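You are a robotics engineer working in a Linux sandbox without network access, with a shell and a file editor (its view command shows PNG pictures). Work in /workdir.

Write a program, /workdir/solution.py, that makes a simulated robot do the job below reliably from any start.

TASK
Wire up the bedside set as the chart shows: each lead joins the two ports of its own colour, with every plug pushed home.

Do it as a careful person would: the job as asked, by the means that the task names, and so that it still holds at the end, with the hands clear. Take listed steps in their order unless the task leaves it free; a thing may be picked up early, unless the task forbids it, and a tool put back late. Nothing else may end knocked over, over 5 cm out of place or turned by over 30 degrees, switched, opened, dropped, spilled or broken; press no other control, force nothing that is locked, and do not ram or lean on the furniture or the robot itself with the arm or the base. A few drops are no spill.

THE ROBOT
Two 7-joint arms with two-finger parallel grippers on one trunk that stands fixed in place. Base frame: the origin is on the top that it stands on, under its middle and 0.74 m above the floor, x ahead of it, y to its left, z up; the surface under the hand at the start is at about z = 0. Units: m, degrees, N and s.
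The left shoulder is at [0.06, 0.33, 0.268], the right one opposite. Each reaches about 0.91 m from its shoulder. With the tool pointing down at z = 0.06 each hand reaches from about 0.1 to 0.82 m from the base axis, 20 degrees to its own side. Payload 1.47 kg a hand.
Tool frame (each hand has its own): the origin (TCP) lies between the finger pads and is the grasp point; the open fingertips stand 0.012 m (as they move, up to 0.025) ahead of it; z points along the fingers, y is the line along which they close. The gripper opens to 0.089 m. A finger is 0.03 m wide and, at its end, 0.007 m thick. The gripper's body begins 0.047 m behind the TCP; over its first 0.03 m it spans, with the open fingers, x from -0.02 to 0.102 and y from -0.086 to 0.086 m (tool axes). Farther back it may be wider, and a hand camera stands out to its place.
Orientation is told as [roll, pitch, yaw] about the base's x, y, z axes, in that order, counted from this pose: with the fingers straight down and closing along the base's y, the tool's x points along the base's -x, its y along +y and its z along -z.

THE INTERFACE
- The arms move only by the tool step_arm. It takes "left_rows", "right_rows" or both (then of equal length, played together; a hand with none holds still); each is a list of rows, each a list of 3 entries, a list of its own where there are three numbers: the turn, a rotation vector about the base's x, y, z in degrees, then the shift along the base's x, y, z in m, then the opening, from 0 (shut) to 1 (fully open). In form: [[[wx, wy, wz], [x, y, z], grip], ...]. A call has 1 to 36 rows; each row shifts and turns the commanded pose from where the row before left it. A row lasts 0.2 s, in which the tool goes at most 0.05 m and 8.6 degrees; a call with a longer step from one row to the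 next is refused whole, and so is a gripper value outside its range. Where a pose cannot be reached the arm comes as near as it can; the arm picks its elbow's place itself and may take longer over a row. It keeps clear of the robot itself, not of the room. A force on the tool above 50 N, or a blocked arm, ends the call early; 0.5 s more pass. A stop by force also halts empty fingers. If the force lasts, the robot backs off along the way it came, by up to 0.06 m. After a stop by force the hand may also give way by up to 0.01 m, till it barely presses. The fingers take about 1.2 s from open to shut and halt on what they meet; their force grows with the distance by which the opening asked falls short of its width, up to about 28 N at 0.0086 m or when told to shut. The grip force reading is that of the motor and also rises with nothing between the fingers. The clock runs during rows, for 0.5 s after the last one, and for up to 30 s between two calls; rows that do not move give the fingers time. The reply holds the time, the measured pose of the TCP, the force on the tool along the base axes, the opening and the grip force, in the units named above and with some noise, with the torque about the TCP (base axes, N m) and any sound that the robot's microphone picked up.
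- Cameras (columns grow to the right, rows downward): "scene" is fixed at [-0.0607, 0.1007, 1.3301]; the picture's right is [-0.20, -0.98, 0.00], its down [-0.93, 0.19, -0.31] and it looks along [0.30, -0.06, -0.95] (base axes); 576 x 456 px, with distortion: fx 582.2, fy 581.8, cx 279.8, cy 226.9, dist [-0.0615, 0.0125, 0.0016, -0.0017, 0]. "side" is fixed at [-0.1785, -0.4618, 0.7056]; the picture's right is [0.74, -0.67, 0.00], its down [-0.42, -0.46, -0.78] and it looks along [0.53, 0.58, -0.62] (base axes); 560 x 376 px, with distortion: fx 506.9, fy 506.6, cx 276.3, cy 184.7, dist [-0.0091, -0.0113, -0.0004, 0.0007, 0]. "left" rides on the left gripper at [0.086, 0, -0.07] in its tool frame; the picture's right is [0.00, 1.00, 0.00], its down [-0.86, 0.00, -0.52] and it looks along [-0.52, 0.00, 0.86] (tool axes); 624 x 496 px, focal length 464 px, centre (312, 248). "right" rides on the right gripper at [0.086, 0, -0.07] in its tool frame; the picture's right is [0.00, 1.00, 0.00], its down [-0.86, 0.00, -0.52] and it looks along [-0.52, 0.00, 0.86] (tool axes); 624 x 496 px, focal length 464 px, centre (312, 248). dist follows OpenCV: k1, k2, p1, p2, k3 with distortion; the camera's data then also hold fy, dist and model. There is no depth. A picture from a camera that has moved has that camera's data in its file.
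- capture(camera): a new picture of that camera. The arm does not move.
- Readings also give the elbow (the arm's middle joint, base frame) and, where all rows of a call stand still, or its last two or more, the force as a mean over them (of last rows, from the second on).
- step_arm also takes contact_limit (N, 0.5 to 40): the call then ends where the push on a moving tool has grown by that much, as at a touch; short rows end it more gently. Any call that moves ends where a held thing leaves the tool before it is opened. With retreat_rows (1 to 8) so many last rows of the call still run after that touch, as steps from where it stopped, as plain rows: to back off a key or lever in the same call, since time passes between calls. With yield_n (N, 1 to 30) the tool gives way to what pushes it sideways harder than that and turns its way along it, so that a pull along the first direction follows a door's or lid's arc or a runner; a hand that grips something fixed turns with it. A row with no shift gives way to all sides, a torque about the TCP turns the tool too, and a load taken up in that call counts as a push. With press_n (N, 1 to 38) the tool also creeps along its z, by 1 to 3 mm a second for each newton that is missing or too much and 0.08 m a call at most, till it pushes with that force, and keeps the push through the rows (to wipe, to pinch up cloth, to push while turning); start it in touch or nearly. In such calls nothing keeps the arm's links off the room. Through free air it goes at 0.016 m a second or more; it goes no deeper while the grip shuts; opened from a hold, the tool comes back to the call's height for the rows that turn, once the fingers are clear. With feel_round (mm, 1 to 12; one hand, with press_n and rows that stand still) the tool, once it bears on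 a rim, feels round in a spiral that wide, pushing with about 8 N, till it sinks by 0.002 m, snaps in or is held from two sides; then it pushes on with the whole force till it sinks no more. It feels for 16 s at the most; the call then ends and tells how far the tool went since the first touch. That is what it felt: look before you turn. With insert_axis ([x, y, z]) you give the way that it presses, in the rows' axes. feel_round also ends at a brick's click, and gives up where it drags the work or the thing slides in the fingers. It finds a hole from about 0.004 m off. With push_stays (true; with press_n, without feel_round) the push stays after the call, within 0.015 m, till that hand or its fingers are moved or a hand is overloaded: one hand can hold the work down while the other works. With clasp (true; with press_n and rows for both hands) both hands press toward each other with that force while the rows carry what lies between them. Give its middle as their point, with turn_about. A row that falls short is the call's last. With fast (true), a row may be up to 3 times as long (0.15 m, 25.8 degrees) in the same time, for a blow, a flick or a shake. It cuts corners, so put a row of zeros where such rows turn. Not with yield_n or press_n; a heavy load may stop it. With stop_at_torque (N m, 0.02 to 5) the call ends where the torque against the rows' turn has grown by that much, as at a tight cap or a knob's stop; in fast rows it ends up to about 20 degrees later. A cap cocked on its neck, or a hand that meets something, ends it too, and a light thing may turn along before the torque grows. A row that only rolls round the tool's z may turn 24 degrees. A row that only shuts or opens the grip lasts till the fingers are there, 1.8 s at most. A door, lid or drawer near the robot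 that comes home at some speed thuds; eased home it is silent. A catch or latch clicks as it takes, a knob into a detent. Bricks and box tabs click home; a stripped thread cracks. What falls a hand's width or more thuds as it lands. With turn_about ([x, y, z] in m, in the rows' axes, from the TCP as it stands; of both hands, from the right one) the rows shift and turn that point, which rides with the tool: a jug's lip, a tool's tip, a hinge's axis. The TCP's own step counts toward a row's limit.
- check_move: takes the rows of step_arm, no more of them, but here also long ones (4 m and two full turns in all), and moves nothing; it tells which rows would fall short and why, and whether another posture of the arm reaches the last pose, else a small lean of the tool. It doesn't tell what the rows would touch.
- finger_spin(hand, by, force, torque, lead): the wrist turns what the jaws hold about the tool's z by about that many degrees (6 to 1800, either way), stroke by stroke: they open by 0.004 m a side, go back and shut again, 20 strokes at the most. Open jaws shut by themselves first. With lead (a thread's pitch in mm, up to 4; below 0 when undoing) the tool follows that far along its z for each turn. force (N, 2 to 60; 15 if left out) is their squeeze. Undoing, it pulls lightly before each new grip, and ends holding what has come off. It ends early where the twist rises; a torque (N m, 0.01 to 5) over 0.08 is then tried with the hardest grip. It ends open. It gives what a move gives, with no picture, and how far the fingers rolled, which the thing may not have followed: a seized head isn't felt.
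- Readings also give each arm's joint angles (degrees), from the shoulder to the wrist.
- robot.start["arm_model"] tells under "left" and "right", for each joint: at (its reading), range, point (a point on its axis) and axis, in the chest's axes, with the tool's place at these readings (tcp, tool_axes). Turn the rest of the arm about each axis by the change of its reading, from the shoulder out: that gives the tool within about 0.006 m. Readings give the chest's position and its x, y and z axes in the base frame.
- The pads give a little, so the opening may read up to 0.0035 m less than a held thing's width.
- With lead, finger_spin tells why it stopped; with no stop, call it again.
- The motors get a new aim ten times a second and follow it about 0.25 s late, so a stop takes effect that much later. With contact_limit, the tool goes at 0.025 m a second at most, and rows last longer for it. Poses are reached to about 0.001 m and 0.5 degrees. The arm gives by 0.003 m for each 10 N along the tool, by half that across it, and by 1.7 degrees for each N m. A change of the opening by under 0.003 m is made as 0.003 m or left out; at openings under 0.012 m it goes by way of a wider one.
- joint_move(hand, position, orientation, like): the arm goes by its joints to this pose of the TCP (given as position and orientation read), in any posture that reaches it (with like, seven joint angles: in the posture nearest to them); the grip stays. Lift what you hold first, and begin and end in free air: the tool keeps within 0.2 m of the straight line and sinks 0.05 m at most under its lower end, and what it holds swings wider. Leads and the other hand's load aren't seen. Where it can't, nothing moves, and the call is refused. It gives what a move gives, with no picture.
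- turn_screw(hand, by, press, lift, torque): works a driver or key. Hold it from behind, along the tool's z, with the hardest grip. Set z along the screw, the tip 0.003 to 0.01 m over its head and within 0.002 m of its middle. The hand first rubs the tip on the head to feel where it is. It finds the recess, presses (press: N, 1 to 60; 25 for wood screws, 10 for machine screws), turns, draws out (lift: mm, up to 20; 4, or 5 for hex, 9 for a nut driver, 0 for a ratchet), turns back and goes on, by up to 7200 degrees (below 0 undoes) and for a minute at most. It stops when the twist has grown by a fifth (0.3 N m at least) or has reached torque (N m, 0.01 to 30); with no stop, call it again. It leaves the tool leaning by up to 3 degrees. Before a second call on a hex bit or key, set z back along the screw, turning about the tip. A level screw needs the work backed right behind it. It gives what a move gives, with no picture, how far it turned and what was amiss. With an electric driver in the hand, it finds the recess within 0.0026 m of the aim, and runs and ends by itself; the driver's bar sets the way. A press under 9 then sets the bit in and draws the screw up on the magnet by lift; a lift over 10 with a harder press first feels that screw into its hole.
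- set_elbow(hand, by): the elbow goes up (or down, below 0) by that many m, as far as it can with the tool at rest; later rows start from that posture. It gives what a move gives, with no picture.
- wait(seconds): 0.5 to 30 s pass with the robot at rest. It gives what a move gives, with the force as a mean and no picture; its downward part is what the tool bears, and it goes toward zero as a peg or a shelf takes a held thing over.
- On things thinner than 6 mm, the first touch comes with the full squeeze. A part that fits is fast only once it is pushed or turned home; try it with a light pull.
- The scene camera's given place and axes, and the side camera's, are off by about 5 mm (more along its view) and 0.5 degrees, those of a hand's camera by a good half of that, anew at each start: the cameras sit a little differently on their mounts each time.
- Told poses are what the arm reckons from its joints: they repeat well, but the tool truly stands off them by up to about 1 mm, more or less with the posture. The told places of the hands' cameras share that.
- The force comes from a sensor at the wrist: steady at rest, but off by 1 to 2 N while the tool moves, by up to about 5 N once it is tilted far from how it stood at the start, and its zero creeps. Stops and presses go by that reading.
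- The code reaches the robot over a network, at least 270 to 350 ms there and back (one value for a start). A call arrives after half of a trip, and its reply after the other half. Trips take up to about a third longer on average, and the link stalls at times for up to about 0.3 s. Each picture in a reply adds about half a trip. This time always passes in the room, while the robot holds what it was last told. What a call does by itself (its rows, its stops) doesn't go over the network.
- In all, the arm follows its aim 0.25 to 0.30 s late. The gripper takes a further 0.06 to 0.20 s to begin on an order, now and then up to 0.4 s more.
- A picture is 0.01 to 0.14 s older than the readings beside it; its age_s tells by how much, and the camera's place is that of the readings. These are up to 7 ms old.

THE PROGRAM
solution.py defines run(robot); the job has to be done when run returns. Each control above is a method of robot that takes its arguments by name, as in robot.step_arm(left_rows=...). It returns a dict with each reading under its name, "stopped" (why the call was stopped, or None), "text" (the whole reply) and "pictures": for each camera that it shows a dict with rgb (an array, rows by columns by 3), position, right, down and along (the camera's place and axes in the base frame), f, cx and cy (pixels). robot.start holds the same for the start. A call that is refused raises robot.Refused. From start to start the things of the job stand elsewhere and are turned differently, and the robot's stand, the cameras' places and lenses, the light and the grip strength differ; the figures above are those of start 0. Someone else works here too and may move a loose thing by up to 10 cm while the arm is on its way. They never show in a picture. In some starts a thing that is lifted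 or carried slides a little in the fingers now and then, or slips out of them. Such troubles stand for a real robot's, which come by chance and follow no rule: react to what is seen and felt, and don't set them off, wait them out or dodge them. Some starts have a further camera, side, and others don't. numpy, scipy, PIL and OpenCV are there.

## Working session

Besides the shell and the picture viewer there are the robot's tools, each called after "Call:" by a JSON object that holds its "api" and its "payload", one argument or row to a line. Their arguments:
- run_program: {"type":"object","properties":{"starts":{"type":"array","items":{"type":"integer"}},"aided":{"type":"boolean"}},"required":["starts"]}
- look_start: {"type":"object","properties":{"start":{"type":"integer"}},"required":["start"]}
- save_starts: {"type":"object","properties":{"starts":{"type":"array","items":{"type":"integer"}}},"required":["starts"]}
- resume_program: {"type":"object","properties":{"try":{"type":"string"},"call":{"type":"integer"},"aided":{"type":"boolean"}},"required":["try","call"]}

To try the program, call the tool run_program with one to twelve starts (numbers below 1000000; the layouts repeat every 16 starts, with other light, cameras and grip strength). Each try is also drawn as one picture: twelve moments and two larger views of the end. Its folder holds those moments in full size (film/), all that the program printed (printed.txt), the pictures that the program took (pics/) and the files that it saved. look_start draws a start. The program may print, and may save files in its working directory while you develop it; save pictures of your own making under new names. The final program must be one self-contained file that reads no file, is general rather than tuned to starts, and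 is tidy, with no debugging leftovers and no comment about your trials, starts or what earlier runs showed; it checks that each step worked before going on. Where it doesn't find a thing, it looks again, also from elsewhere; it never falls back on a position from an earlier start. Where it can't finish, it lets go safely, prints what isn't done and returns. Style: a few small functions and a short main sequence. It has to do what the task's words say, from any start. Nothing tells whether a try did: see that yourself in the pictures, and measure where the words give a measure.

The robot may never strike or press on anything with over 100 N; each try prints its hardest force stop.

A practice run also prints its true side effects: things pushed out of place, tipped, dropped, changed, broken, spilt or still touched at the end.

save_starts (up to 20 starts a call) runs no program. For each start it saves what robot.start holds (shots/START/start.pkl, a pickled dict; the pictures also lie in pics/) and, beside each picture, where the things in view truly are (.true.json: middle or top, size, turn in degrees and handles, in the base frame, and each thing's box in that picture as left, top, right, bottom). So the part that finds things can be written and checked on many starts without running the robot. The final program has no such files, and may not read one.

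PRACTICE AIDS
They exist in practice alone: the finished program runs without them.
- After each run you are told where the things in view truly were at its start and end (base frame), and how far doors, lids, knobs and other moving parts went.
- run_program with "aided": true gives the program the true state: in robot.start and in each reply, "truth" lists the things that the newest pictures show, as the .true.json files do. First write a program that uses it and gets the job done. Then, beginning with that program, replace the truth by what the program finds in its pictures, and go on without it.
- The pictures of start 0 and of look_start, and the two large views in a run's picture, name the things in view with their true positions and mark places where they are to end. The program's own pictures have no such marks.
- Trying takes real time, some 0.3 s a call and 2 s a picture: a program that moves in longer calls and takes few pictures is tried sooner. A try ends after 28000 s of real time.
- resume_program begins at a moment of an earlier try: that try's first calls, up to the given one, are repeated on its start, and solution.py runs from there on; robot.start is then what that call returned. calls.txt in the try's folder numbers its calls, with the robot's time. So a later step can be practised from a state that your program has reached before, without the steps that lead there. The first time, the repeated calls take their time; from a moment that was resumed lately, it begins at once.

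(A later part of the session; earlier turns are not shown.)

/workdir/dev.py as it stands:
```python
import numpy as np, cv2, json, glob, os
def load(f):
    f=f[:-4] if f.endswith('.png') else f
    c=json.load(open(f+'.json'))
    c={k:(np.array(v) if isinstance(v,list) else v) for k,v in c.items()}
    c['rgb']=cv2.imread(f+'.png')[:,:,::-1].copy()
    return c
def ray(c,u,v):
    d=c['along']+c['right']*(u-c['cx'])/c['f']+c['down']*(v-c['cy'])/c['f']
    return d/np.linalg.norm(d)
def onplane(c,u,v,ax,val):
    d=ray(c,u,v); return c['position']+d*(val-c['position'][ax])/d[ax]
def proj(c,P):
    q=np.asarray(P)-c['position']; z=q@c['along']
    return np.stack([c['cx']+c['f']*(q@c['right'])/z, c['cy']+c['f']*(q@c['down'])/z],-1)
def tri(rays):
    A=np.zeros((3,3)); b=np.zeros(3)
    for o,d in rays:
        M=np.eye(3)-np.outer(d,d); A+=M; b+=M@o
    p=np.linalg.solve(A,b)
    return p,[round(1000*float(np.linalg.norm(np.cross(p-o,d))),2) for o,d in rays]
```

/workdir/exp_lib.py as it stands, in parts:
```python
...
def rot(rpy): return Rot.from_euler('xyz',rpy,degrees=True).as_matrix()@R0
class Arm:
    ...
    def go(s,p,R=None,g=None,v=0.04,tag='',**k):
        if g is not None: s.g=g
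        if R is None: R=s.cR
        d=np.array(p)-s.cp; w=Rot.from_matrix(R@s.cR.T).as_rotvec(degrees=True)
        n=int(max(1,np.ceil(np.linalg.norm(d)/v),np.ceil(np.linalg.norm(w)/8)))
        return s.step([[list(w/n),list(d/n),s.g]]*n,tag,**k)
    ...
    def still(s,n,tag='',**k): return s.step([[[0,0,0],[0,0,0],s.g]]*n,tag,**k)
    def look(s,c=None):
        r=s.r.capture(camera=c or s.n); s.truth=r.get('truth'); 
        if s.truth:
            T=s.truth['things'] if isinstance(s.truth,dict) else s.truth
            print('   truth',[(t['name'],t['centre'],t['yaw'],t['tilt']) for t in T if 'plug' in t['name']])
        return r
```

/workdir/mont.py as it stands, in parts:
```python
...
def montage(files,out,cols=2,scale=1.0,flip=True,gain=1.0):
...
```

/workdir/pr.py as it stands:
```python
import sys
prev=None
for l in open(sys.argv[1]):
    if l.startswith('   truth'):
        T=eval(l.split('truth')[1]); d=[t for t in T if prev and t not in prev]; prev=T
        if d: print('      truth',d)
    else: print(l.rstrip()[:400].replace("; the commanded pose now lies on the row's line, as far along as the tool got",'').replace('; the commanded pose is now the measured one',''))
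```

```bash
cd /workdir; grep -n -m1 -B6 -A6 'stops so far' runs/007_start0/printed.txt | cut -c1-260; echo; grep -n -B17 -A4 'in blue.*False' runs/007_start11/printed.txt | cut -c1-330; echo; grep -h ' feel ' runs/007_start*/printed.txt | cut -c1-200; grep -h 'pop' runs/007*/printed.txt | cut -c1-200
```

```text
27-t=56.6 right back at [ 0.3387 -0.3072  0.0711] [-0.2, 0.0, 18.1] F [-0.1, 0.1, -0.4] w 0.0124 27.6 elb -0.474 j7 -161.2 []
28-t=58.1 right carry at [ 0.3385 -0.2806  0.0705] [0.1, 0.0, 0.0] F [0.1, -0.1, -0.4] w 0.0124 27.8 elb -0.453 j7 -142.4 []
29-### carried red [-0.0065 -0.0004  0.0195] -90.0 90
30-t=60.1 right front at [ 0.3902 -0.2808  0.0554] [0.1, 0.0, 0.0] F [-0.2, -0.2, 0.0] w 0.0124 27.7 elb -0.396 j7 -152.9 []
31-### front red [-0.0058 -0.0002  0.0204] -90.0 90
32-t=62.6 right touch at [ 0.3989 -0.2797  0.0555] [0.2, 0.0, 0.3] F [-0.3, 2.6, -0.6] w 0.0124 28.2 elb -0.386 j7 -155.6 ['stopped in row 5 (right hand): the force on the tool changed by as much as was asked; the ']
33:t=66.7 right feel at [ 0.4094 -0.2792  0.0549] [-0.8, 3.0, -0.1] F [0.4, -0.9, -1.0] w 0.0124 28.1 elb -0.349 j7 -164.4 ['the right tool went since the first touch: [0.0088, 0.0006, -0.0003]', 'heard: snap', 'stops so far: 1, the hardest at 50 N', 'stopped 
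34-### in red [-0.0056 -0.0005  0.0186] [0.414, -0.28, 0.036] -90.0 91 True
35-t=68.7 right grip at [ 0.4094 -0.2791  0.0549] [-0.7, 2.9, -0.1] F [0.0, -0.1, 0.1] w 0.0248 0.0 elb -0.349 j7 -164.4 ['stops so far: 1, the hardest at 50 N']
36-t=70.2 right up at [ 0.4061 -0.2799  0.0955] [-0.7, 2.8, -0.2] F [-0.3, -0.3, 0.1] w 0.0248 0.0 elb -0.413 j7 -152.9 ['stops so far: 1, the hardest at 50 N']
37-t=71.5 right up at [ 0.3756 -0.2791  0.1349] [-0.6, 2.8, -0.1] F [-0.3, -0.4, 0.0] w 0.0248 0.0 elb -0.462 j7 -146.5 ['stops so far: 1, the hardest at 50 N']
38-t=74.8 left over at [0.3394 0.1711 0.3598] [-0.1, 17.8, -0.2] F [-0.4, 0.0, -0.2] w 0.0888 0.0 elb 0.361 j7 -152.5 ['stops so far: 1, the hardest at 50 N']
39-t=77.1 right over at [ 0.3393 -0.1701  0.3604] [-0.2, 17.9, -0.3] F [0.0, -0.1, -0.2] w 0.0888 0.1 elb -0.414 j7 -140.9 ['stops so far: 1, the hardest at 50 N']

107-t=186.9 left over at [0.3406 0.1701 0.3598] [0.2, 18.2, 0.0] F [0.3, -0.1, 0.2] w 0.0884 0.1 elb 0.348 j7 -154.3 []
108-t=189.1 right over at [ 0.3401 -0.1703  0.3598] [0.3, 18.0, 0.2] F [-0.3, -0.2, 0.5] w 0.0887 0.0 elb -0.324 j7 -159.3 []
109-t=192.0 right park at [ 0.3596 -0.3406  0.3393] [0.0, 0.1, -29.9] F [-0.1, 0.0, 0.1] w 0.0887 0.1 elb -0.319 j7 -153.2 []
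110-t=194.2 left hover at [0.3152 0.04   0.1295] [0.2, 0.2, -16.0] F [0.3, -0.2, 0.0] w 0.0281 0.1 elb 0.314 j7 -148.6 []
111-t=196.8 left low at [0.315  0.0389 0.0494] [0.1, 0.1, -16.0] F [0.3, 0.2, 0.1] w 0.0281 0.0 elb 0.276 j7 -146.0 []
112-t=199.1 left down at [0.3152 0.0388 0.026 ] [0.1, 0.1, -16.0] F [0.1, 0.2, 0.3] w 0.0284 0.0 elb 0.263 j7 -144.7 []
113-t=205.0 left grip at [0.3152 0.0388 0.0262] [0.0, 0.0, -16.0] F [0.3, -0.3, 0.4] w 0.016 24.9 elb 0.263 j7 -144.7 []
114-### gripped blue [-0.0092 -0.0003  0.0162] -106.0 80
115-t=207.0 left lift at [0.311  0.0393 0.0709] [0.0, -0.1, -15.9] F [4.7, -1.7, -2.2] w 0.0167 24.9 elb 0.289 j7 -146.5 []
116-### lifted blue [-0.0086 -0.001   0.0159] -106.0 80
117-t=208.5 left back at [0.3109 0.0391 0.0709] [0.0, -0.1, -15.9] F [3.9, -0.3, -1.3] w 0.0167 24.6 elb 0.289 j7 -146.5 []
118-t=210.0 left carry at [0.3398 0.0868 0.0717] [-0.2, -0.1, -0.5] F [2.0, -6.7, -1.9] w 0.0173 25.4 elb 0.302 j7 -140.1 []
119-### carried blue [-0.0092 -0.0007  0.0167] -91.0 80
120-t=211.9 left front at [0.3812 0.0868 0.054 ] [0.0, 0.7, -1.1] F [-11.3, -5.5, 1.8] w 0.0173 25.2 elb 0.282 j7 -143.8 []
121-### front blue [-0.009  -0.0006  0.0159] -92.0 79
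122-t=214.0 left touch at [0.3807 0.0853 0.0538] [0.0, 1.1, -1.7] F [-5.8, -2.6, 1.3] w 0.0173 24.6 elb 0.281 j7 -144.7 ['stopped in row 3 (left hand): the force on the tool changed by as much as was asked; the c']
123-t=223.4 left feel at [0.4006 0.0811 0.0564] [-4.2, 7.8, -8.1] F [-1.3, 0.3, 0.7] w 0.016 25.0 elb 0.276 j7 -161.4 ['the left tool went since the first touch: [0.0202, -0.004, 0.0028]', 'stopped in row 10 (left hand): it sank and bears again, or is held from two sides; the com']
124:### in blue [-0.0033  0.0001  0.0131] [0.402, 0.08, 0.043] -98.0 81 False
125-t=225.3 left grip at [0.4007 0.0806 0.0563] [-4.2, 7.8, -8.2] F [0.2, 0.2, 0.2] w 0.0275 0.0 elb 0.276 j7 -161.4 []
126-t=226.8 left up at [0.3975 0.081  0.0961] [-4.2, 7.8, -8.2] F [0.1, 0.0, 0.2] w 0.0275 0.2 elb 0.288 j7 -160.7 []
127-t=228.0 left up at [0.3673 0.0815 0.1355] [-4.2, 7.7, -8.2] F [-0.4, 0.0, 0.1] w 0.0275 0.0 elb 0.307 j7 -158.8 []
128-t=230.8 left over at [0.3401 0.1697 0.3592] [-0.2, 17.6, -0.1] F [0.2, 0.2, 0.3] w 0.0884 0.0 elb 0.34 j7 -156.2 []

t=66.7 right feel at [ 0.4094 -0.2792  0.0549] [-0.8, 3.0, -0.1] F [0.4, -0.9, -1.0] w 0.0124 28.1 elb -0.349 j7 -164.4 ['the right tool went since the first touch: [0.0088, 0.0006, -0.0003]', 'heard:
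t=106.0 right feel at [ 0.4116 -0.1092  0.0572] [-0.3, 8.3, 0.1] F [-0.8, -0.3, 0.5] w 0.0124 27.8 elb -0.253 j7 -159.4 ['the right tool went since the first touch: [0.0137, 0.0001, 0.0008]', 'heard: 
t=141.9 right feel at [ 0.4113 -0.0594  0.0567] [-0.3, 7.9, 0.6] F [-1.5, 0.3, 0.8] w 0.0124 27.4 elb -0.238 j7 -153.9 ['the right tool went since the first touch: [0.0107, -0.0001, 0.0012]', 'heard: 
t=178.1 right feel at [ 0.4104 -0.2247  0.0593] [0.2, 4.0, 0.0] F [-1.8, -0.1, -0.1] w 0.0115 28.2 elb -0.31 j7 -166.5 ['the right tool went since the first touch: [0.0155, 0.0, 0.0018]', 'heard: snap
t=215.3 left feel at [0.41   0.1608 0.0568] [0.0, 7.9, -0.3] F [-1.2, -0.7, -0.8] w 0.0161 28.1 elb 0.275 j7 -164.1 ['the left tool went since the first touch: [0.0129, -0.0004, 0.0013]', 'heard: snap
t=251.6 left feel at [0.4108 0.0407 0.0564] [0.4, 6.7, -0.1] F [-1.2, -0.6, -1.0] w 0.0161 27.7 elb 0.232 j7 -150.6 ['the left tool went since the first touch: [0.0119, 0.0003, 0.0015]', 'heard: snap'
t=287.5 left feel at [ 0.4086 -0.01    0.0549] [1.1, 3.3, -0.1] F [-1.3, -1.1, -0.6] w 0.0161 28.2 elb 0.221 j7 -139.6 ['the left tool went since the first touch: [0.0114, 0.0002, 0.0007]', 'heard: sn
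t=325.5 left feel at [0.4082 0.2953 0.0548] [0.8, 4.4, 0.0] F [-2.2, 0.3, -0.6] w 0.0161 27.5 elb 0.326 j7 -173.3 ['the left tool went since the first touch: [0.0122, -0.0001, 0.001]', 'heard: snap', 
t=72.2 left feel at [0.4095 0.1611 0.056 ] [-0.2, 5.7, -0.7] F [-0.9, 0.0, -0.3] w 0.016 28.2 elb 0.379 j7 -138.1 ['the left tool went since the first touch: [0.0128, 0.0006, 0.0018]', 'heard: snap', 
t=109.9 right feel at [ 0.4097 -0.2797  0.0569] [-0.2, 4.2, 0.0] F [0.7, -0.3, -2.4] w 0.0125 27.4 elb -0.325 j7 -172.1 ['the right tool went since the first touch: [0.0094, 0.0002, 0.0]', 'heard: sna
t=144.5 left feel at [ 0.4078 -0.0097  0.0574] [0.8, 3.4, -0.3] F [-1.3, -0.3, 0.0] w 0.016 27.9 elb 0.241 j7 -134.4 ['the left tool went since the first touch: [0.0101, -0.0002, 0.0009]', 'heard: sna
t=179.9 right feel at [ 0.4096 -0.2248  0.0569] [-0.5, 4.2, 0.0] F [0.9, -0.7, -1.7] w 0.012 27.9 elb -0.401 j7 -143.1 ['the right tool went since the first touch: [0.0122, 0.0002, -0.0001]', 'heard: 
t=216.9 left feel at [0.411  0.0402 0.0551] [1.2, 8.7, 0.0] F [-0.6, -0.7, 0.3] w 0.016 27.9 elb 0.26 j7 -142.5 ['the left tool went since the first touch: [0.0124, -0.0003, 0.0018]', 'heard: snap', '
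t=251.9 left feel at [0.409  0.2957 0.0551] [-0.1, 3.7, -0.4] F [-0.9, 0.4, -0.3] w 0.016 27.9 elb 0.328 j7 -175.1 ['the left tool went since the first touch: [0.0105, 0.0004, 0.0009]', 'heard: snap',
t=290.4 right feel at [ 0.412  -0.1102  0.0601] [0.3, 8.4, 0.4] F [-1.3, -0.5, 0.3] w 0.0115 27.9 elb -0.276 j7 -155.3 ['the right tool went since the first touch: [0.0173, -0.0006, 0.0013]', 'heard: 
t=72.9 right feel at [0.4113 0.04   0.0557] [-0.4, 6.5, 0.1] F [-1.2, 0.1, 0.6] w 0.0124 25.3 elb -0.231 j7 -132.8 ['the right tool went since the first touch: [0.0113, 0.0001, 0.0004]', 'heard: snap'
t=108.1 left feel at [0.4102 0.2596 0.0562] [0.0, 8.9, 0.9] F [-1.2, -0.3, 0.6] w 0.016 24.8 elb 0.297 j7 -175.4 ['the left tool went since the first touch: [0.015, -0.0001, 0.0012]', 'heard: snap', '
t=141.8 left feel at [0.4108 0.1402 0.0557] [-0.3, 6.0, -0.2] F [-1.1, -0.1, 0.3] w 0.016 25.0 elb 0.26 j7 -163.8 ['the left tool went since the first touch: [0.012, 0.0002, 0.0011]', 'heard: snap', '
t=179.1 right feel at [ 0.4114 -0.0096  0.0564] [-1.2, 7.0, 0.2] F [-0.6, 0.1, 0.0] w 0.0124 24.7 elb -0.261 j7 -134.8 ['the right tool went since the first touch: [0.0176, 0.0001, 0.0007]', 'heard: s
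t=223.4 left feel at [0.4006 0.0811 0.0564] [-4.2, 7.8, -8.1] F [-1.3, 0.3, 0.7] w 0.016 25.0 elb 0.276 j7 -161.4 ['the left tool went since the first touch: [0.0202, -0.004, 0.0028]', 'stopped in row
t=259.8 right feel at [ 0.4088 -0.1248  0.0557] [-0.8, 5.0, 0.2] F [-0.8, 0.5, -0.4] w 0.0112 25.4 elb -0.301 j7 -147.8 ['the right tool went since the first touch: [0.0149, 0.0004, 0.0007]', 'heard: 
t=297.9 left feel at [0.4106 0.3942 0.0545] [-0.5, 6.6, -0.1] F [-2.6, 0.1, 0.9] w 0.016 24.6 elb 0.455 j7 -164.4 ['the left tool went since the first touch: [0.0134, 0.0003, 0.0005]', 'heard: snap', 
t=63.3 right feel at [ 0.3574 -0.3296  0.0559] [-0.1, 4.3, -0.5] F [-0.9, -0.7, -0.5] w 0.0116 27.6 elb -0.448 j7 -152.3 ['the right tool went since the first touch: [0.0085, 0.0003, 0.0004]', 'heard:
t=102.0 left feel at [0.3591 0.1101 0.0568] [0.4, 4.9, -0.6] F [-1.5, -0.3, 0.0] w 0.0159 27.2 elb 0.293 j7 -148.1 ['the left tool went since the first touch: [0.0092, 0.0002, 0.0013]', 'heard: snap',
t=138.6 right feel at [ 0.3587 -0.11    0.0554] [-0.4, 4.7, 0.7] F [-1.7, 0.1, 0.2] w 0.0116 27.5 elb -0.291 j7 -148.4 ['the right tool went since the first touch: [0.0083, 0.0, 0.0015]', 'heard: snap
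t=172.6 left feel at [ 0.3575 -0.0096  0.0561] [0.4, 3.6, -0.6] F [-1.3, -0.1, -0.9] w 0.0159 28.1 elb 0.255 j7 -129.5 ['the left tool went since the first touch: [0.0103, 0.0001, 0.0016]', 'heard: sn
t=209.3 left feel at [ 0.358  -0.0597  0.0558] [0.9, 3.8, -0.5] F [-1.2, -0.2, -0.3] w 0.0159 27.9 elb 0.243 j7 -119.6 ['the left tool went since the first touch: [0.0107, 0.0002, 0.0011]', 'heard: sn
t=248.0 right feel at [ 0.3595 -0.2746  0.0568] [-0.7, 4.5, 0.3] F [-1.2, -0.1, 0.4] w 0.0125 27.7 elb -0.425 j7 -147.1 ['the right tool went since the first touch: [0.0118, 0.0002, 0.0007]', 'heard: 
t=287.2 right feel at [ 0.3612 -0.1605  0.0577] [1.6, 9.3, 0.6] F [-0.9, 0.4, 0.4] w 0.0116 27.5 elb -0.304 j7 -161.0 ['the right tool went since the first touch: [0.0176, -0.0001, 0.0008]', 'heard: s
```

```bash
cd /workdir; cat >> dev.py <<'EOF'
import pickle
def log(run):
    L=pickle.load(open(f'runs/{run}/log.pkl','rb'))
    for e in L:
        if 'png' in e['pic']: e['pic']['rgb']=cv2.imdecode(e['pic'].pop('png'),1)
    return L
def up(e,txt=None):
    im=e['pic']['rgb'][::-1,::-1,::-1].copy()
    cv2.putText(im,txt or (e['tag']+' '+e['hand']),(5,20),0,0.6,(255,255,0),1); return im
EOF
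python3 -c "
from dev import *; from mont import montage
L=log('007_start11')
i=[k for k,e in enumerate(L) if e['tag']=='hover' and e.get('col')=='blue'][0]
montage([up(e) for e in L[i-2:i+4]],'v/a.png',3,1)
montage([up(e) for e in L[:8]],'v/b.png',4,0.75)
"; grep -n -E '^(2[0-9]|3[0-9]|4[0-5]) ' runs/007_start0/calls.txt | tr '\n' ';'
```

```text
20:20 28.6 s capture;21:21 31.1 s step_arm;22:22 31.4 s capture;23:23 34.3 s step_arm;24:24 37.0 s step_arm;25:25 39.7 s step_arm;26:26 40.1 s capture;27:27 40.6 s capture;28:28 43.5 s step_arm;29:29 45.9 s step_arm;30:30 46.3 s capture;31:31 47.7 s step_arm;32:32 48.1 s capture;33:33 50.1 s step_arm;34:34 51.9 s step_arm;35:35 52.2 s capture;36:36 54.6 s step_arm;37:37 55.0 s capture;38:38 56.6 s step_arm;39:39 58.1 s step_arm;40:40 58.4 s capture;41:41 60.1 s step_arm;42:42 60.4 s capture;43:43 62.6 s step_arm;44:44 66.7 s step_arm;45:45 67.0 s capture;
```

View /workdir/v/a.png

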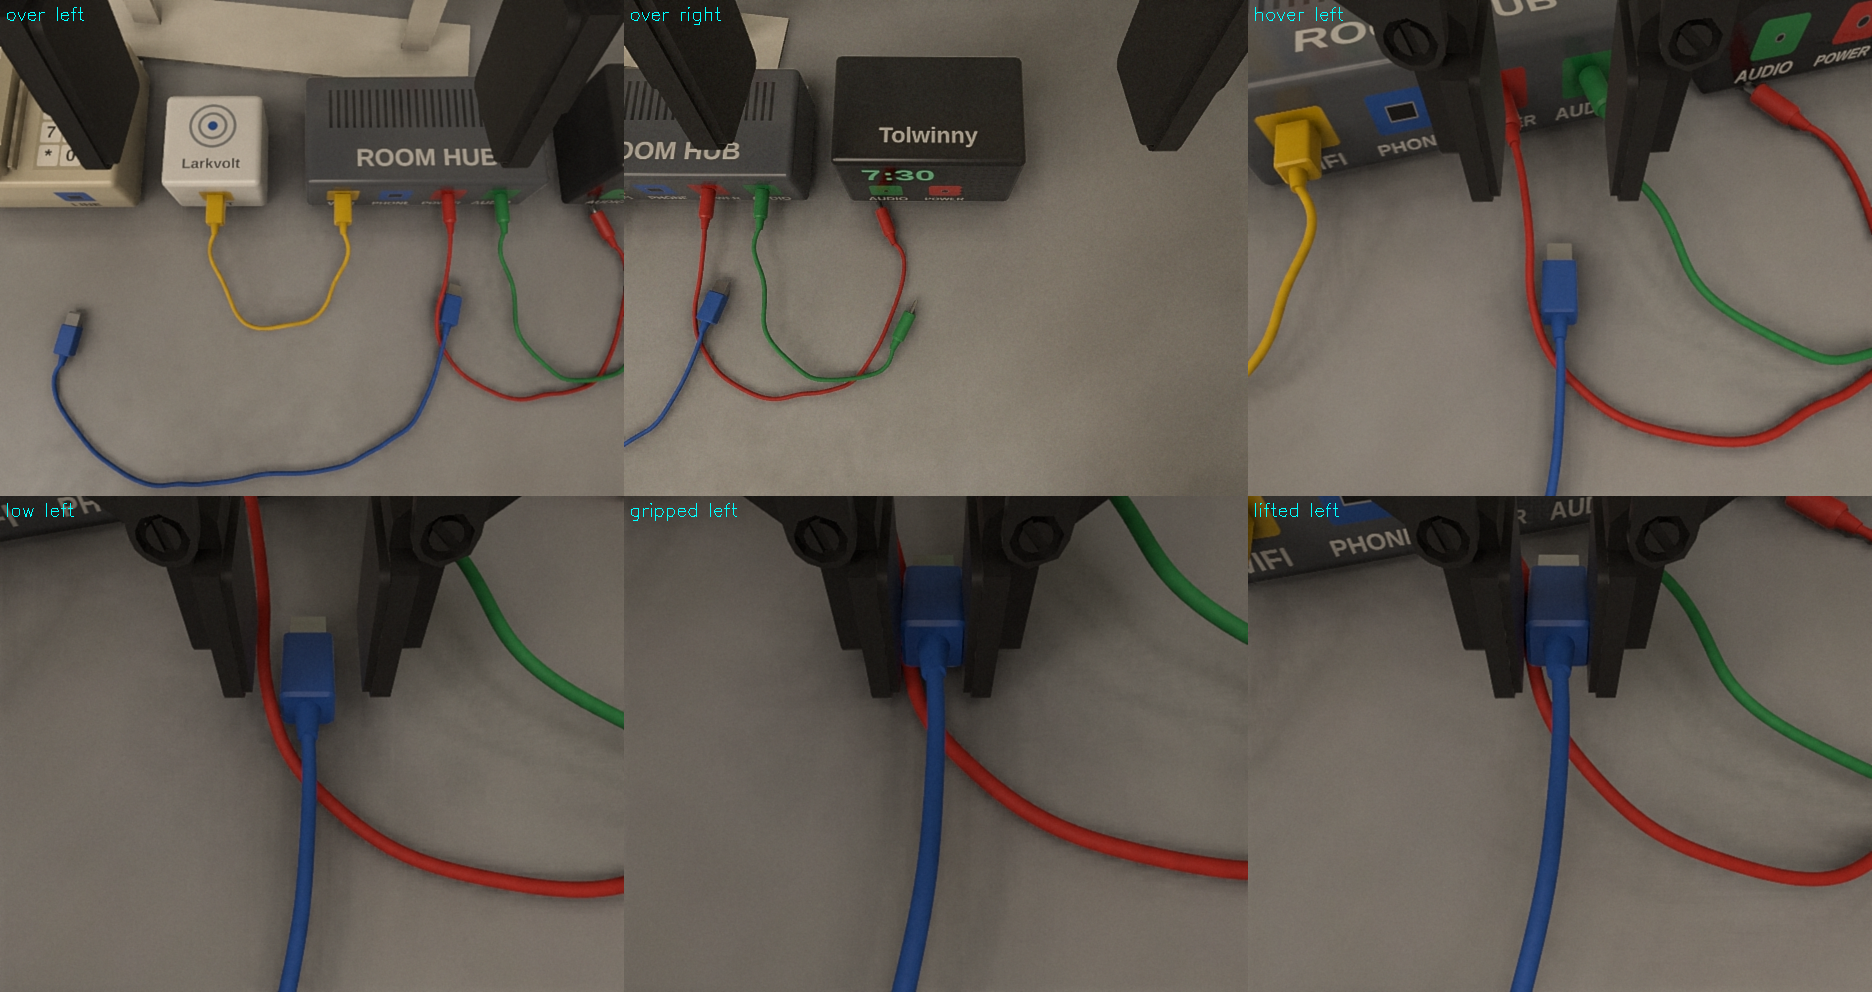

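View /workdir/v/b.png

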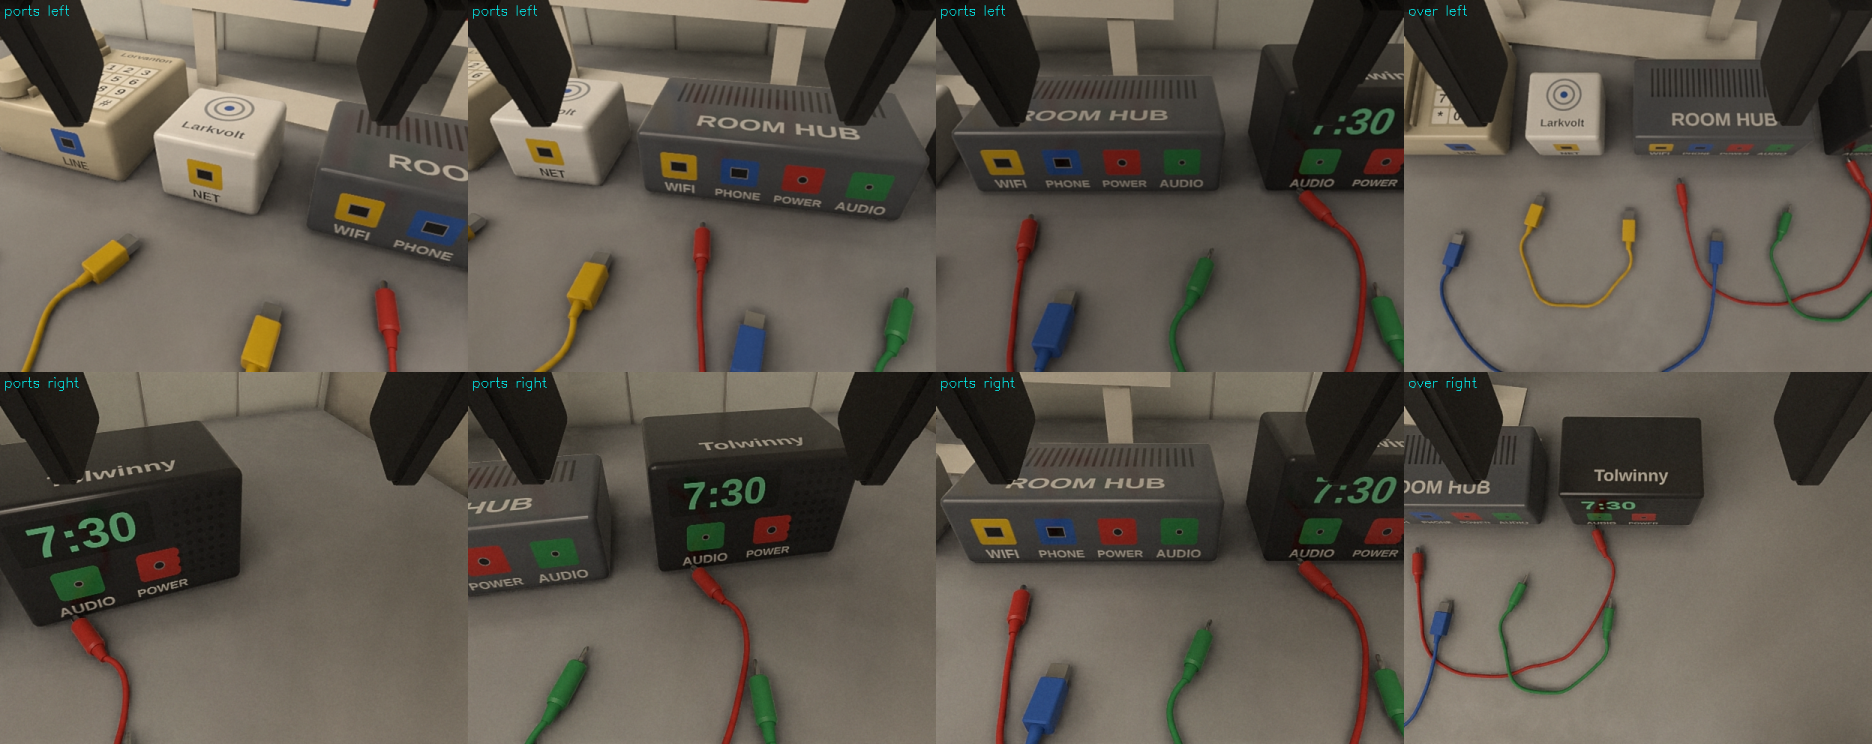

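```bash
cd /workdir; cat exp_lib.py > solution.py; cat >> solution.py <<'EOF'
def run(robot):
    A=Arm(robot,'right'); A.g=0
    def setup(dy,dz,name):
        print('=====',name,dy,dz)
        A.go([0.392,-0.2803+dy,0.0555+dz],rot([0,0,0])); 
        A.go(A.cp+[0.01,0,0],v=0.002,contact_limit=3,tag='touch')
    def out():
        A.look(); A.still(2,'after')
        A.go(A.cp-[0.022,0,0],v=0.004,tag='pull'); A.look()
    setup(0,0,'plain press'); A.still(15,'press',press_n=24,insert_axis=[1,0,0]); out()
    setup(0.002,0.002,'feel low then press'); A.still(10,'feel',press_n=9,feel_round=4,insert_axis=[1,0,0]); A.still(15,'press',press_n=24,insert_axis=[1,0,0]); out()
    setup(-0.002,-0.002,'feel turn_about')
    try: A.still(10,'feel',press_n=24,feel_round=4,insert_axis=[1,0,0],turn_about=[0.02,0,-0.0195])
    except Exception as e: print('refused',e)
    out()
    setup(-0.003,0.0,'feel low then rows'); A.still(10,'feel',press_n=8,feel_round=4,insert_axis=[1,0,0]); A.go(A.cp+[0.025,0,0],v=0.003,contact_limit=22,tag='push'); out()
EOF
```

```text
(no output)
```

Call:
{"api": "resume_program", "payload": {
  "try": "007_start0",
  "call": 42,
  "aided": true
}}

```text
start 0: the program ran to its end; ended at 115 s after 30 calls; force stops 3, the hardest at 52 N; side effects: red lead b is still touched; picture: runs/008_start0/film.png
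truly, at the start (base frame, m): blue lead middle [0.189, 0.124, 0.002]; blue plug middle [0.268, 0.302, 0.007], turned -93.0 degrees; blue plug middle [0.33, -0.012, 0.007], turned -79.0 degrees; yellow lead middle [0.264, 0.165, 0.003]; yellow plug middle [0.351, 0.206, 0.007], turned -113.0 degrees; yellow plug middle [0.318, 0.086, 0.007], turned -97.0 degrees; green lead middle [0.309, -0.179, 0.003]; green plug middle [0.397, -0.143, 0.006], turned -115.0 degrees; green plug middle [0.363, -0.257, 0.006], turned -99.0 degrees; red lead middle [0.286, -0.194, 0.002]; red plug middle [0.381, -0.069, 0.006], turned -86.0 degrees; red plug middle [0.399, -0.304, 0.006], turned -72.0 degrees; cordless handset middle [0.503, 0.362, 0.078], turned -90.0 degrees; wiring chart middle [0.699, 0.023, 0.15], turned -99.0 degrees
truly, at the end (base frame, m): blue lead middle [0.189, 0.124, 0.002]; blue plug middle [0.268, 0.302, 0.007], turned -93.0 degrees; blue plug middle [0.33, -0.012, 0.007], turned -79.0 degrees; yellow lead middle [0.264, 0.165, 0.003]; yellow plug middle [0.351, 0.206, 0.007], turned -113.0 degrees; yellow plug middle [0.318, 0.086, 0.007], turned -97.0 degrees; green lead middle [0.309, -0.179, 0.003]; green plug middle [0.397, -0.143, 0.006], turned -115.0 degrees; green plug middle [0.363, -0.257, 0.006], turned -99.0 degrees; red lead middle [0.278, -0.163, 0.009]; red plug middle [0.381, -0.067, 0.006], turned -99.0 degrees; red plug middle [0.391, -0.28, 0.035], turned -89.0 degrees; cordless handset middle [0.503, 0.362, 0.078], turned -90.0 degrees; wiring chart middle [0.699, 0.023, 0.15], turned -99.0 degrees
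.2833  0.0555] at [ 0.3915 -0.2834  0.0559] [0.0, 0.1, 0.1] F [-0.2, -0.2, -0.6] T [0.03, -0.01, 0.0] w 0.0113 27.5 ['stops so far: 2, the hardest at 52 N']
t=103.1 right touch cmd [ 0.4009 -0.2836  0.0557] at [ 0.4009 -0.2836  0.0557] [-0.1, 0.1, 0.0] F [-1.1, -0.3, -0.5] T [0.03, -0.04, 0.0] w 0.0113 27.6 ['stops so far: 2, the hardest at 52 N', "stopped in row 6 (right hand): the force on the tool changed by as much as was asked; the commanded pose now lies on the row's line, as far along as the tool got"]
t=109.0 right feel cmd [ 0.4056 -0.2804  0.0545] at [ 0.4056 -0.2804  0.0545] [2.7, 2.6, 0.7] F [-9.3, -1.0, 7.5] T [-0.03, 0.01, -0.02] w 0.0113 27.9 ['the right tool went since the first touch: [0.0046, 0.0025, 0.0001]', 'stops so far: 2, the hardest at 52 N', 'stopped in row 10 (right hand): it sank and bears again, or is held from two sides; the commanded pose is now the measured one']
t=110.5 right push cmd [ 0.4101 -0.2801  0.0534] at [ 0.4101 -0.2801  0.0534] [2.5, 0.1, 0.0] F [-9.4, -1.8, 6.0] T [-0.17, -0.43, -0.04] w 0.0113 27.8 ['heard: snap', 'stops so far: 3, the hardest at 52 N', 'stopped in row 3 (right hand): the force on the tool passed its limit at 51 N (the readings are from after the stop); the commanded pose is now the measured one']
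   truth [('blue plug', [0.268, 0.302, 0.007], -93.0, 90), ('blue plug', [0.33, -0.012, 0.007], -79.0, 90), ('yellow plug', [0.351, 0.206, 0.007], -113.0, 90), ('yellow plug', [0.318, 0.086, 0.007], -97.0, 90), ('green plug', [0.397, -0.143, 0.006], -115.0, 90), ('green plug', [0.363, -0.257, 0.006], -99.0, 90), ('red plug', [0.381, -0.067, 0.006], -99.0, 90), ('red plug', [0.414, -0.28, 0.035], -89.0, 93)]
t=112.3 right after cmd [ 0.4101 -0.2801  0.0534] at [ 0.4102 -0.2801  0.0534] [2.6, 0.0, 0.0] F [-6.8, -1.2, 5.4] T [-0.04, -0.03, -0.02] w 0.0113 27.6 ['stops so far: 3, the hardest at 52 N']
t=114.4 right pull cmd [ 0.3881 -0.2801  0.0534] at [ 0.3878 -0.2803  0.0532] [2.7, 0.6, 0.0] F [0.0, -0.1, -0.3] T [0.02, 0.03, 0.01] w 0.0113 27.7 ['heard: pop', 'stops so far: 3, the hardest at 52 N']
   truth [('blue plug', [0.268, 0.302, 0.007], -93.0, 90), ('blue plug', [0.33, -0.012, 0.007], -79.0, 90), ('yellow plug', [0.351, 0.206, 0.007], -113.0, 90), ('yellow plug', [0.318, 0.086, 0.007], -97.0, 90), ('green plug', [0.397, -0.143, 0.006], -115.0, 90), ('green plug', [0.363, -0.257, 0.006], -99.0, 90), ('red plug', [0.381, -0.067, 0.006], -99.0, 90), ('red plug', [0.391, -0.28, 0.035], -89.0, 92)]
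```

```bash
cd /workdir; D=$(ls -d runs/* | tail -1); python3 pr.py $D/printed.txt | sed 's/cmd \[[^]]*\]//' | cut -c1-330
```

```text
===== plain press 0 0
t=61.7 right   at [ 0.392  -0.281   0.0554] [0.1, 0.0, 0.1] F [-0.1, -0.1, -0.5] T [0.0, 0.0, 0.0] w 0.0124 27.7 []
t=63.7 right touch  at [ 0.3979 -0.2797  0.0556] [0.2, 0.0, 0.3] F [-0.3, 2.5, -0.6] T [0.07, 0.0, 0.06] w 0.0124 27.5 ["stopped in row 6 (right hand): the force on the tool changed by as much as was asked"]
t=67.6 right press  at [ 0.4055 -0.2792  0.052 ] [-0.3, 1.6, 0.2] F [-24.8, 2.4, 9.7] T [0.0, 0.3, 0.05] w 0.0124 28.6 []
t=69.4 right after  at [ 0.4056 -0.2792  0.0519] [-0.3, 1.5, 0.2] F [-24.3, 2.6, 9.1] T [-0.02, 0.27, 0.05] w 0.0124 27.8 []
t=71.5 right pull  at [ 0.3939 -0.281   0.055 ] [-0.3, -0.1, 0.0] F [-0.2, 0.0, -0.2] T [0.0, -0.01, 0.0] w 0.0115 27.3 []
      truth [('red plug', [0.381, -0.067, 0.006], -97.0, 90), ('red plug', [0.399, -0.282, 0.036], -89.0, 91)]
===== feel low then press 0.002 0.002
t=73.3 right   at [ 0.3991 -0.2798  0.06  ] [-0.1, -1.2, -0.1] F [-6.8, -1.1, 0.5] T [-0.02, 0.02, -0.03] w 0.0115 28.3 []
t=74.6 right touch  at [ 0.399  -0.2798  0.0608] [0.1, -1.3, -0.2] F [-0.9, -0.4, -0.5] T [0.05, 0.01, 0.0] w 0.0115 27.9 ["stopped in row 2 (right hand): the force on the tool changed by as much as was asked"]
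t=81.9 right feel  at [ 0.4044 -0.2789  0.0548] [-0.7, 0.0, 0.0] F [-2.2, 0.1, -0.8] T [-0.01, 0.05, -0.01] w 0.0115 28.0 ['the right tool went since the first touch: [0.0053, 0.0004, -0.005]', 'stopped in row 10 (right hand): it sank and bears again, or is held from two sides']
t=83.8 right press  at [ 0.4096 -0.2792  0.0532] [-0.6, 0.8, 0.0] F [-1.1, -1.3, -1.3] T [0.02, 0.01, -0.04] w 0.0113 27.9 ['heard: snap', 'stops so far: 1, the hardest at 50 N', 'stopped in row 6 (right hand): the force on the tool passed its limit at 50 N (the readings are from after the stop)']
      truth [('red plug', [0.381, -0.067, 0.006], -98.0, 90), ('red plug', [0.414, -0.28, 0.035], -89.0, 93)]
t=85.6 right after  at [ 0.4096 -0.2792  0.0532] [-0.6, 0.8, 0.1] F [0.0, -0.4, -1.1] T [0.03, 0.01, -0.01] w 0.0113 27.4 ['stops so far: 1, the hardest at 50 N']
t=87.7 right pull  at [ 0.3875 -0.2787  0.0529] [-0.6, 0.7, 0.1] F [0.0, -0.2, -0.4] T [0.03, 0.01, -0.01] w 0.0113 27.9 ['heard: pop', 'stops so far: 1, the hardest at 50 N']
      truth [('red plug', [0.392, -0.279, 0.035], -89.0, 93)]
===== feel turn_about -0.002 -0.002
t=89.4 right   at [ 0.3916 -0.2825  0.0535] [-0.3, -0.1, 0.0] F [-0.3, -0.4, -0.3] T [0.04, -0.02, -0.01] w 0.0113 28.5 ['stops so far: 1, the hardest at 50 N']
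t=91.7 right touch  at [ 0.4006 -0.2811  0.0532] [-0.3, -0.1, 0.1] F [-0.5, 0.5, -0.3] T [0.01, -0.02, 0.01] w 0.0113 28.1 ['stops so far: 1, the hardest at 50 N', "stopped in row 6 (right hand): the force on the tool changed by as much as was asked"]
t=94.9 right feel  at [ 0.4099 -0.2791  0.0517] [-0.7, 0.2, 0.0] F [1.8, -0.1, -3.9] T [-0.02, 0.04, 0.0] w 0.0113 28.1 ['the right tool went since the first touch: [0.0084, 0.0005, -0.001]', 'heard: snap', 'stops so far: 2, the hardest at 52 N', 'stopped in row 10 (right hand): the force on the tool passed its limit at 52 N (th
      truth [('red plug', [0.413, -0.28, 0.034], -88.0, 96)]
t=96.7 right after  at [ 0.4099 -0.2791  0.0517] [-0.6, 0.3, 0.0] F [2.1, -0.4, -2.5] T [-0.03, 0.02, -0.01] w 0.0113 28.4 ['stops so far: 2, the hardest at 52 N']
t=98.8 right pull  at [ 0.3875 -0.2791  0.0515] [-0.5, 0.2, 0.0] F [-0.3, -0.2, -0.3] T [0.01, -0.03, -0.01] w 0.0113 27.8 ['heard: pop', 'stops so far: 2, the hardest at 52 N']
      truth [('red plug', [0.381, -0.067, 0.006], -99.0, 90), ('red plug', [0.391, -0.28, 0.034], -88.0, 96)]
===== feel low then rows -0.003 0.0
t=100.5 right   at [ 0.3915 -0.2834  0.0559] [0.0, 0.1, 0.1] F [-0.2, -0.2, -0.6] T [0.03, -0.01, 0.0] w 0.0113 27.5 ['stops so far: 2, the hardest at 52 N']
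t=103.1 right touch  at [ 0.4009 -0.2836  0.0557] [-0.1, 0.1, 0.0] F [-1.1, -0.3, -0.5] T [0.03, -0.04, 0.0] w 0.0113 27.6 ['stops so far: 2, the hardest at 52 N', "stopped in row 6 (right hand): the force on the tool changed by as much as was asked"]
t=109.0 right feel  at [ 0.4056 -0.2804  0.0545] [2.7, 2.6, 0.7] F [-9.3, -1.0, 7.5] T [-0.03, 0.01, -0.02] w 0.0113 27.9 ['the right tool went since the first touch: [0.0046, 0.0025, 0.0001]', 'stops so far: 2, the hardest at 52 N', 'stopped in row 10 (right hand): it sank and bears again, or is held from two sides']
t=110.5 right push  at [ 0.4101 -0.2801  0.0534] [2.5, 0.1, 0.0] F [-9.4, -1.8, 6.0] T [-0.17, -0.43, -0.04] w 0.0113 27.8 ['heard: snap', 'stops so far: 3, the hardest at 52 N', 'stopped in row 3 (right hand): the force on the tool passed its limit at 51 N (the readings are from after the stop)']
      truth [('red plug', [0.414, -0.28, 0.035], -89.0, 93)]
t=112.3 right after  at [ 0.4102 -0.2801  0.0534] [2.6, 0.0, 0.0] F [-6.8, -1.2, 5.4] T [-0.04, -0.03, -0.02] w 0.0113 27.6 ['stops so far: 3, the hardest at 52 N']
t=114.4 right pull  at [ 0.3878 -0.2803  0.0532] [2.7, 0.6, 0.0] F [0.0, -0.1, -0.3] T [0.02, 0.03, 0.01] w 0.0113 27.7 ['heard: pop', 'stops so far: 3, the hardest at 52 N']
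      truth [('red plug', [0.391, -0.28, 0.035], -89.0, 92)]
```

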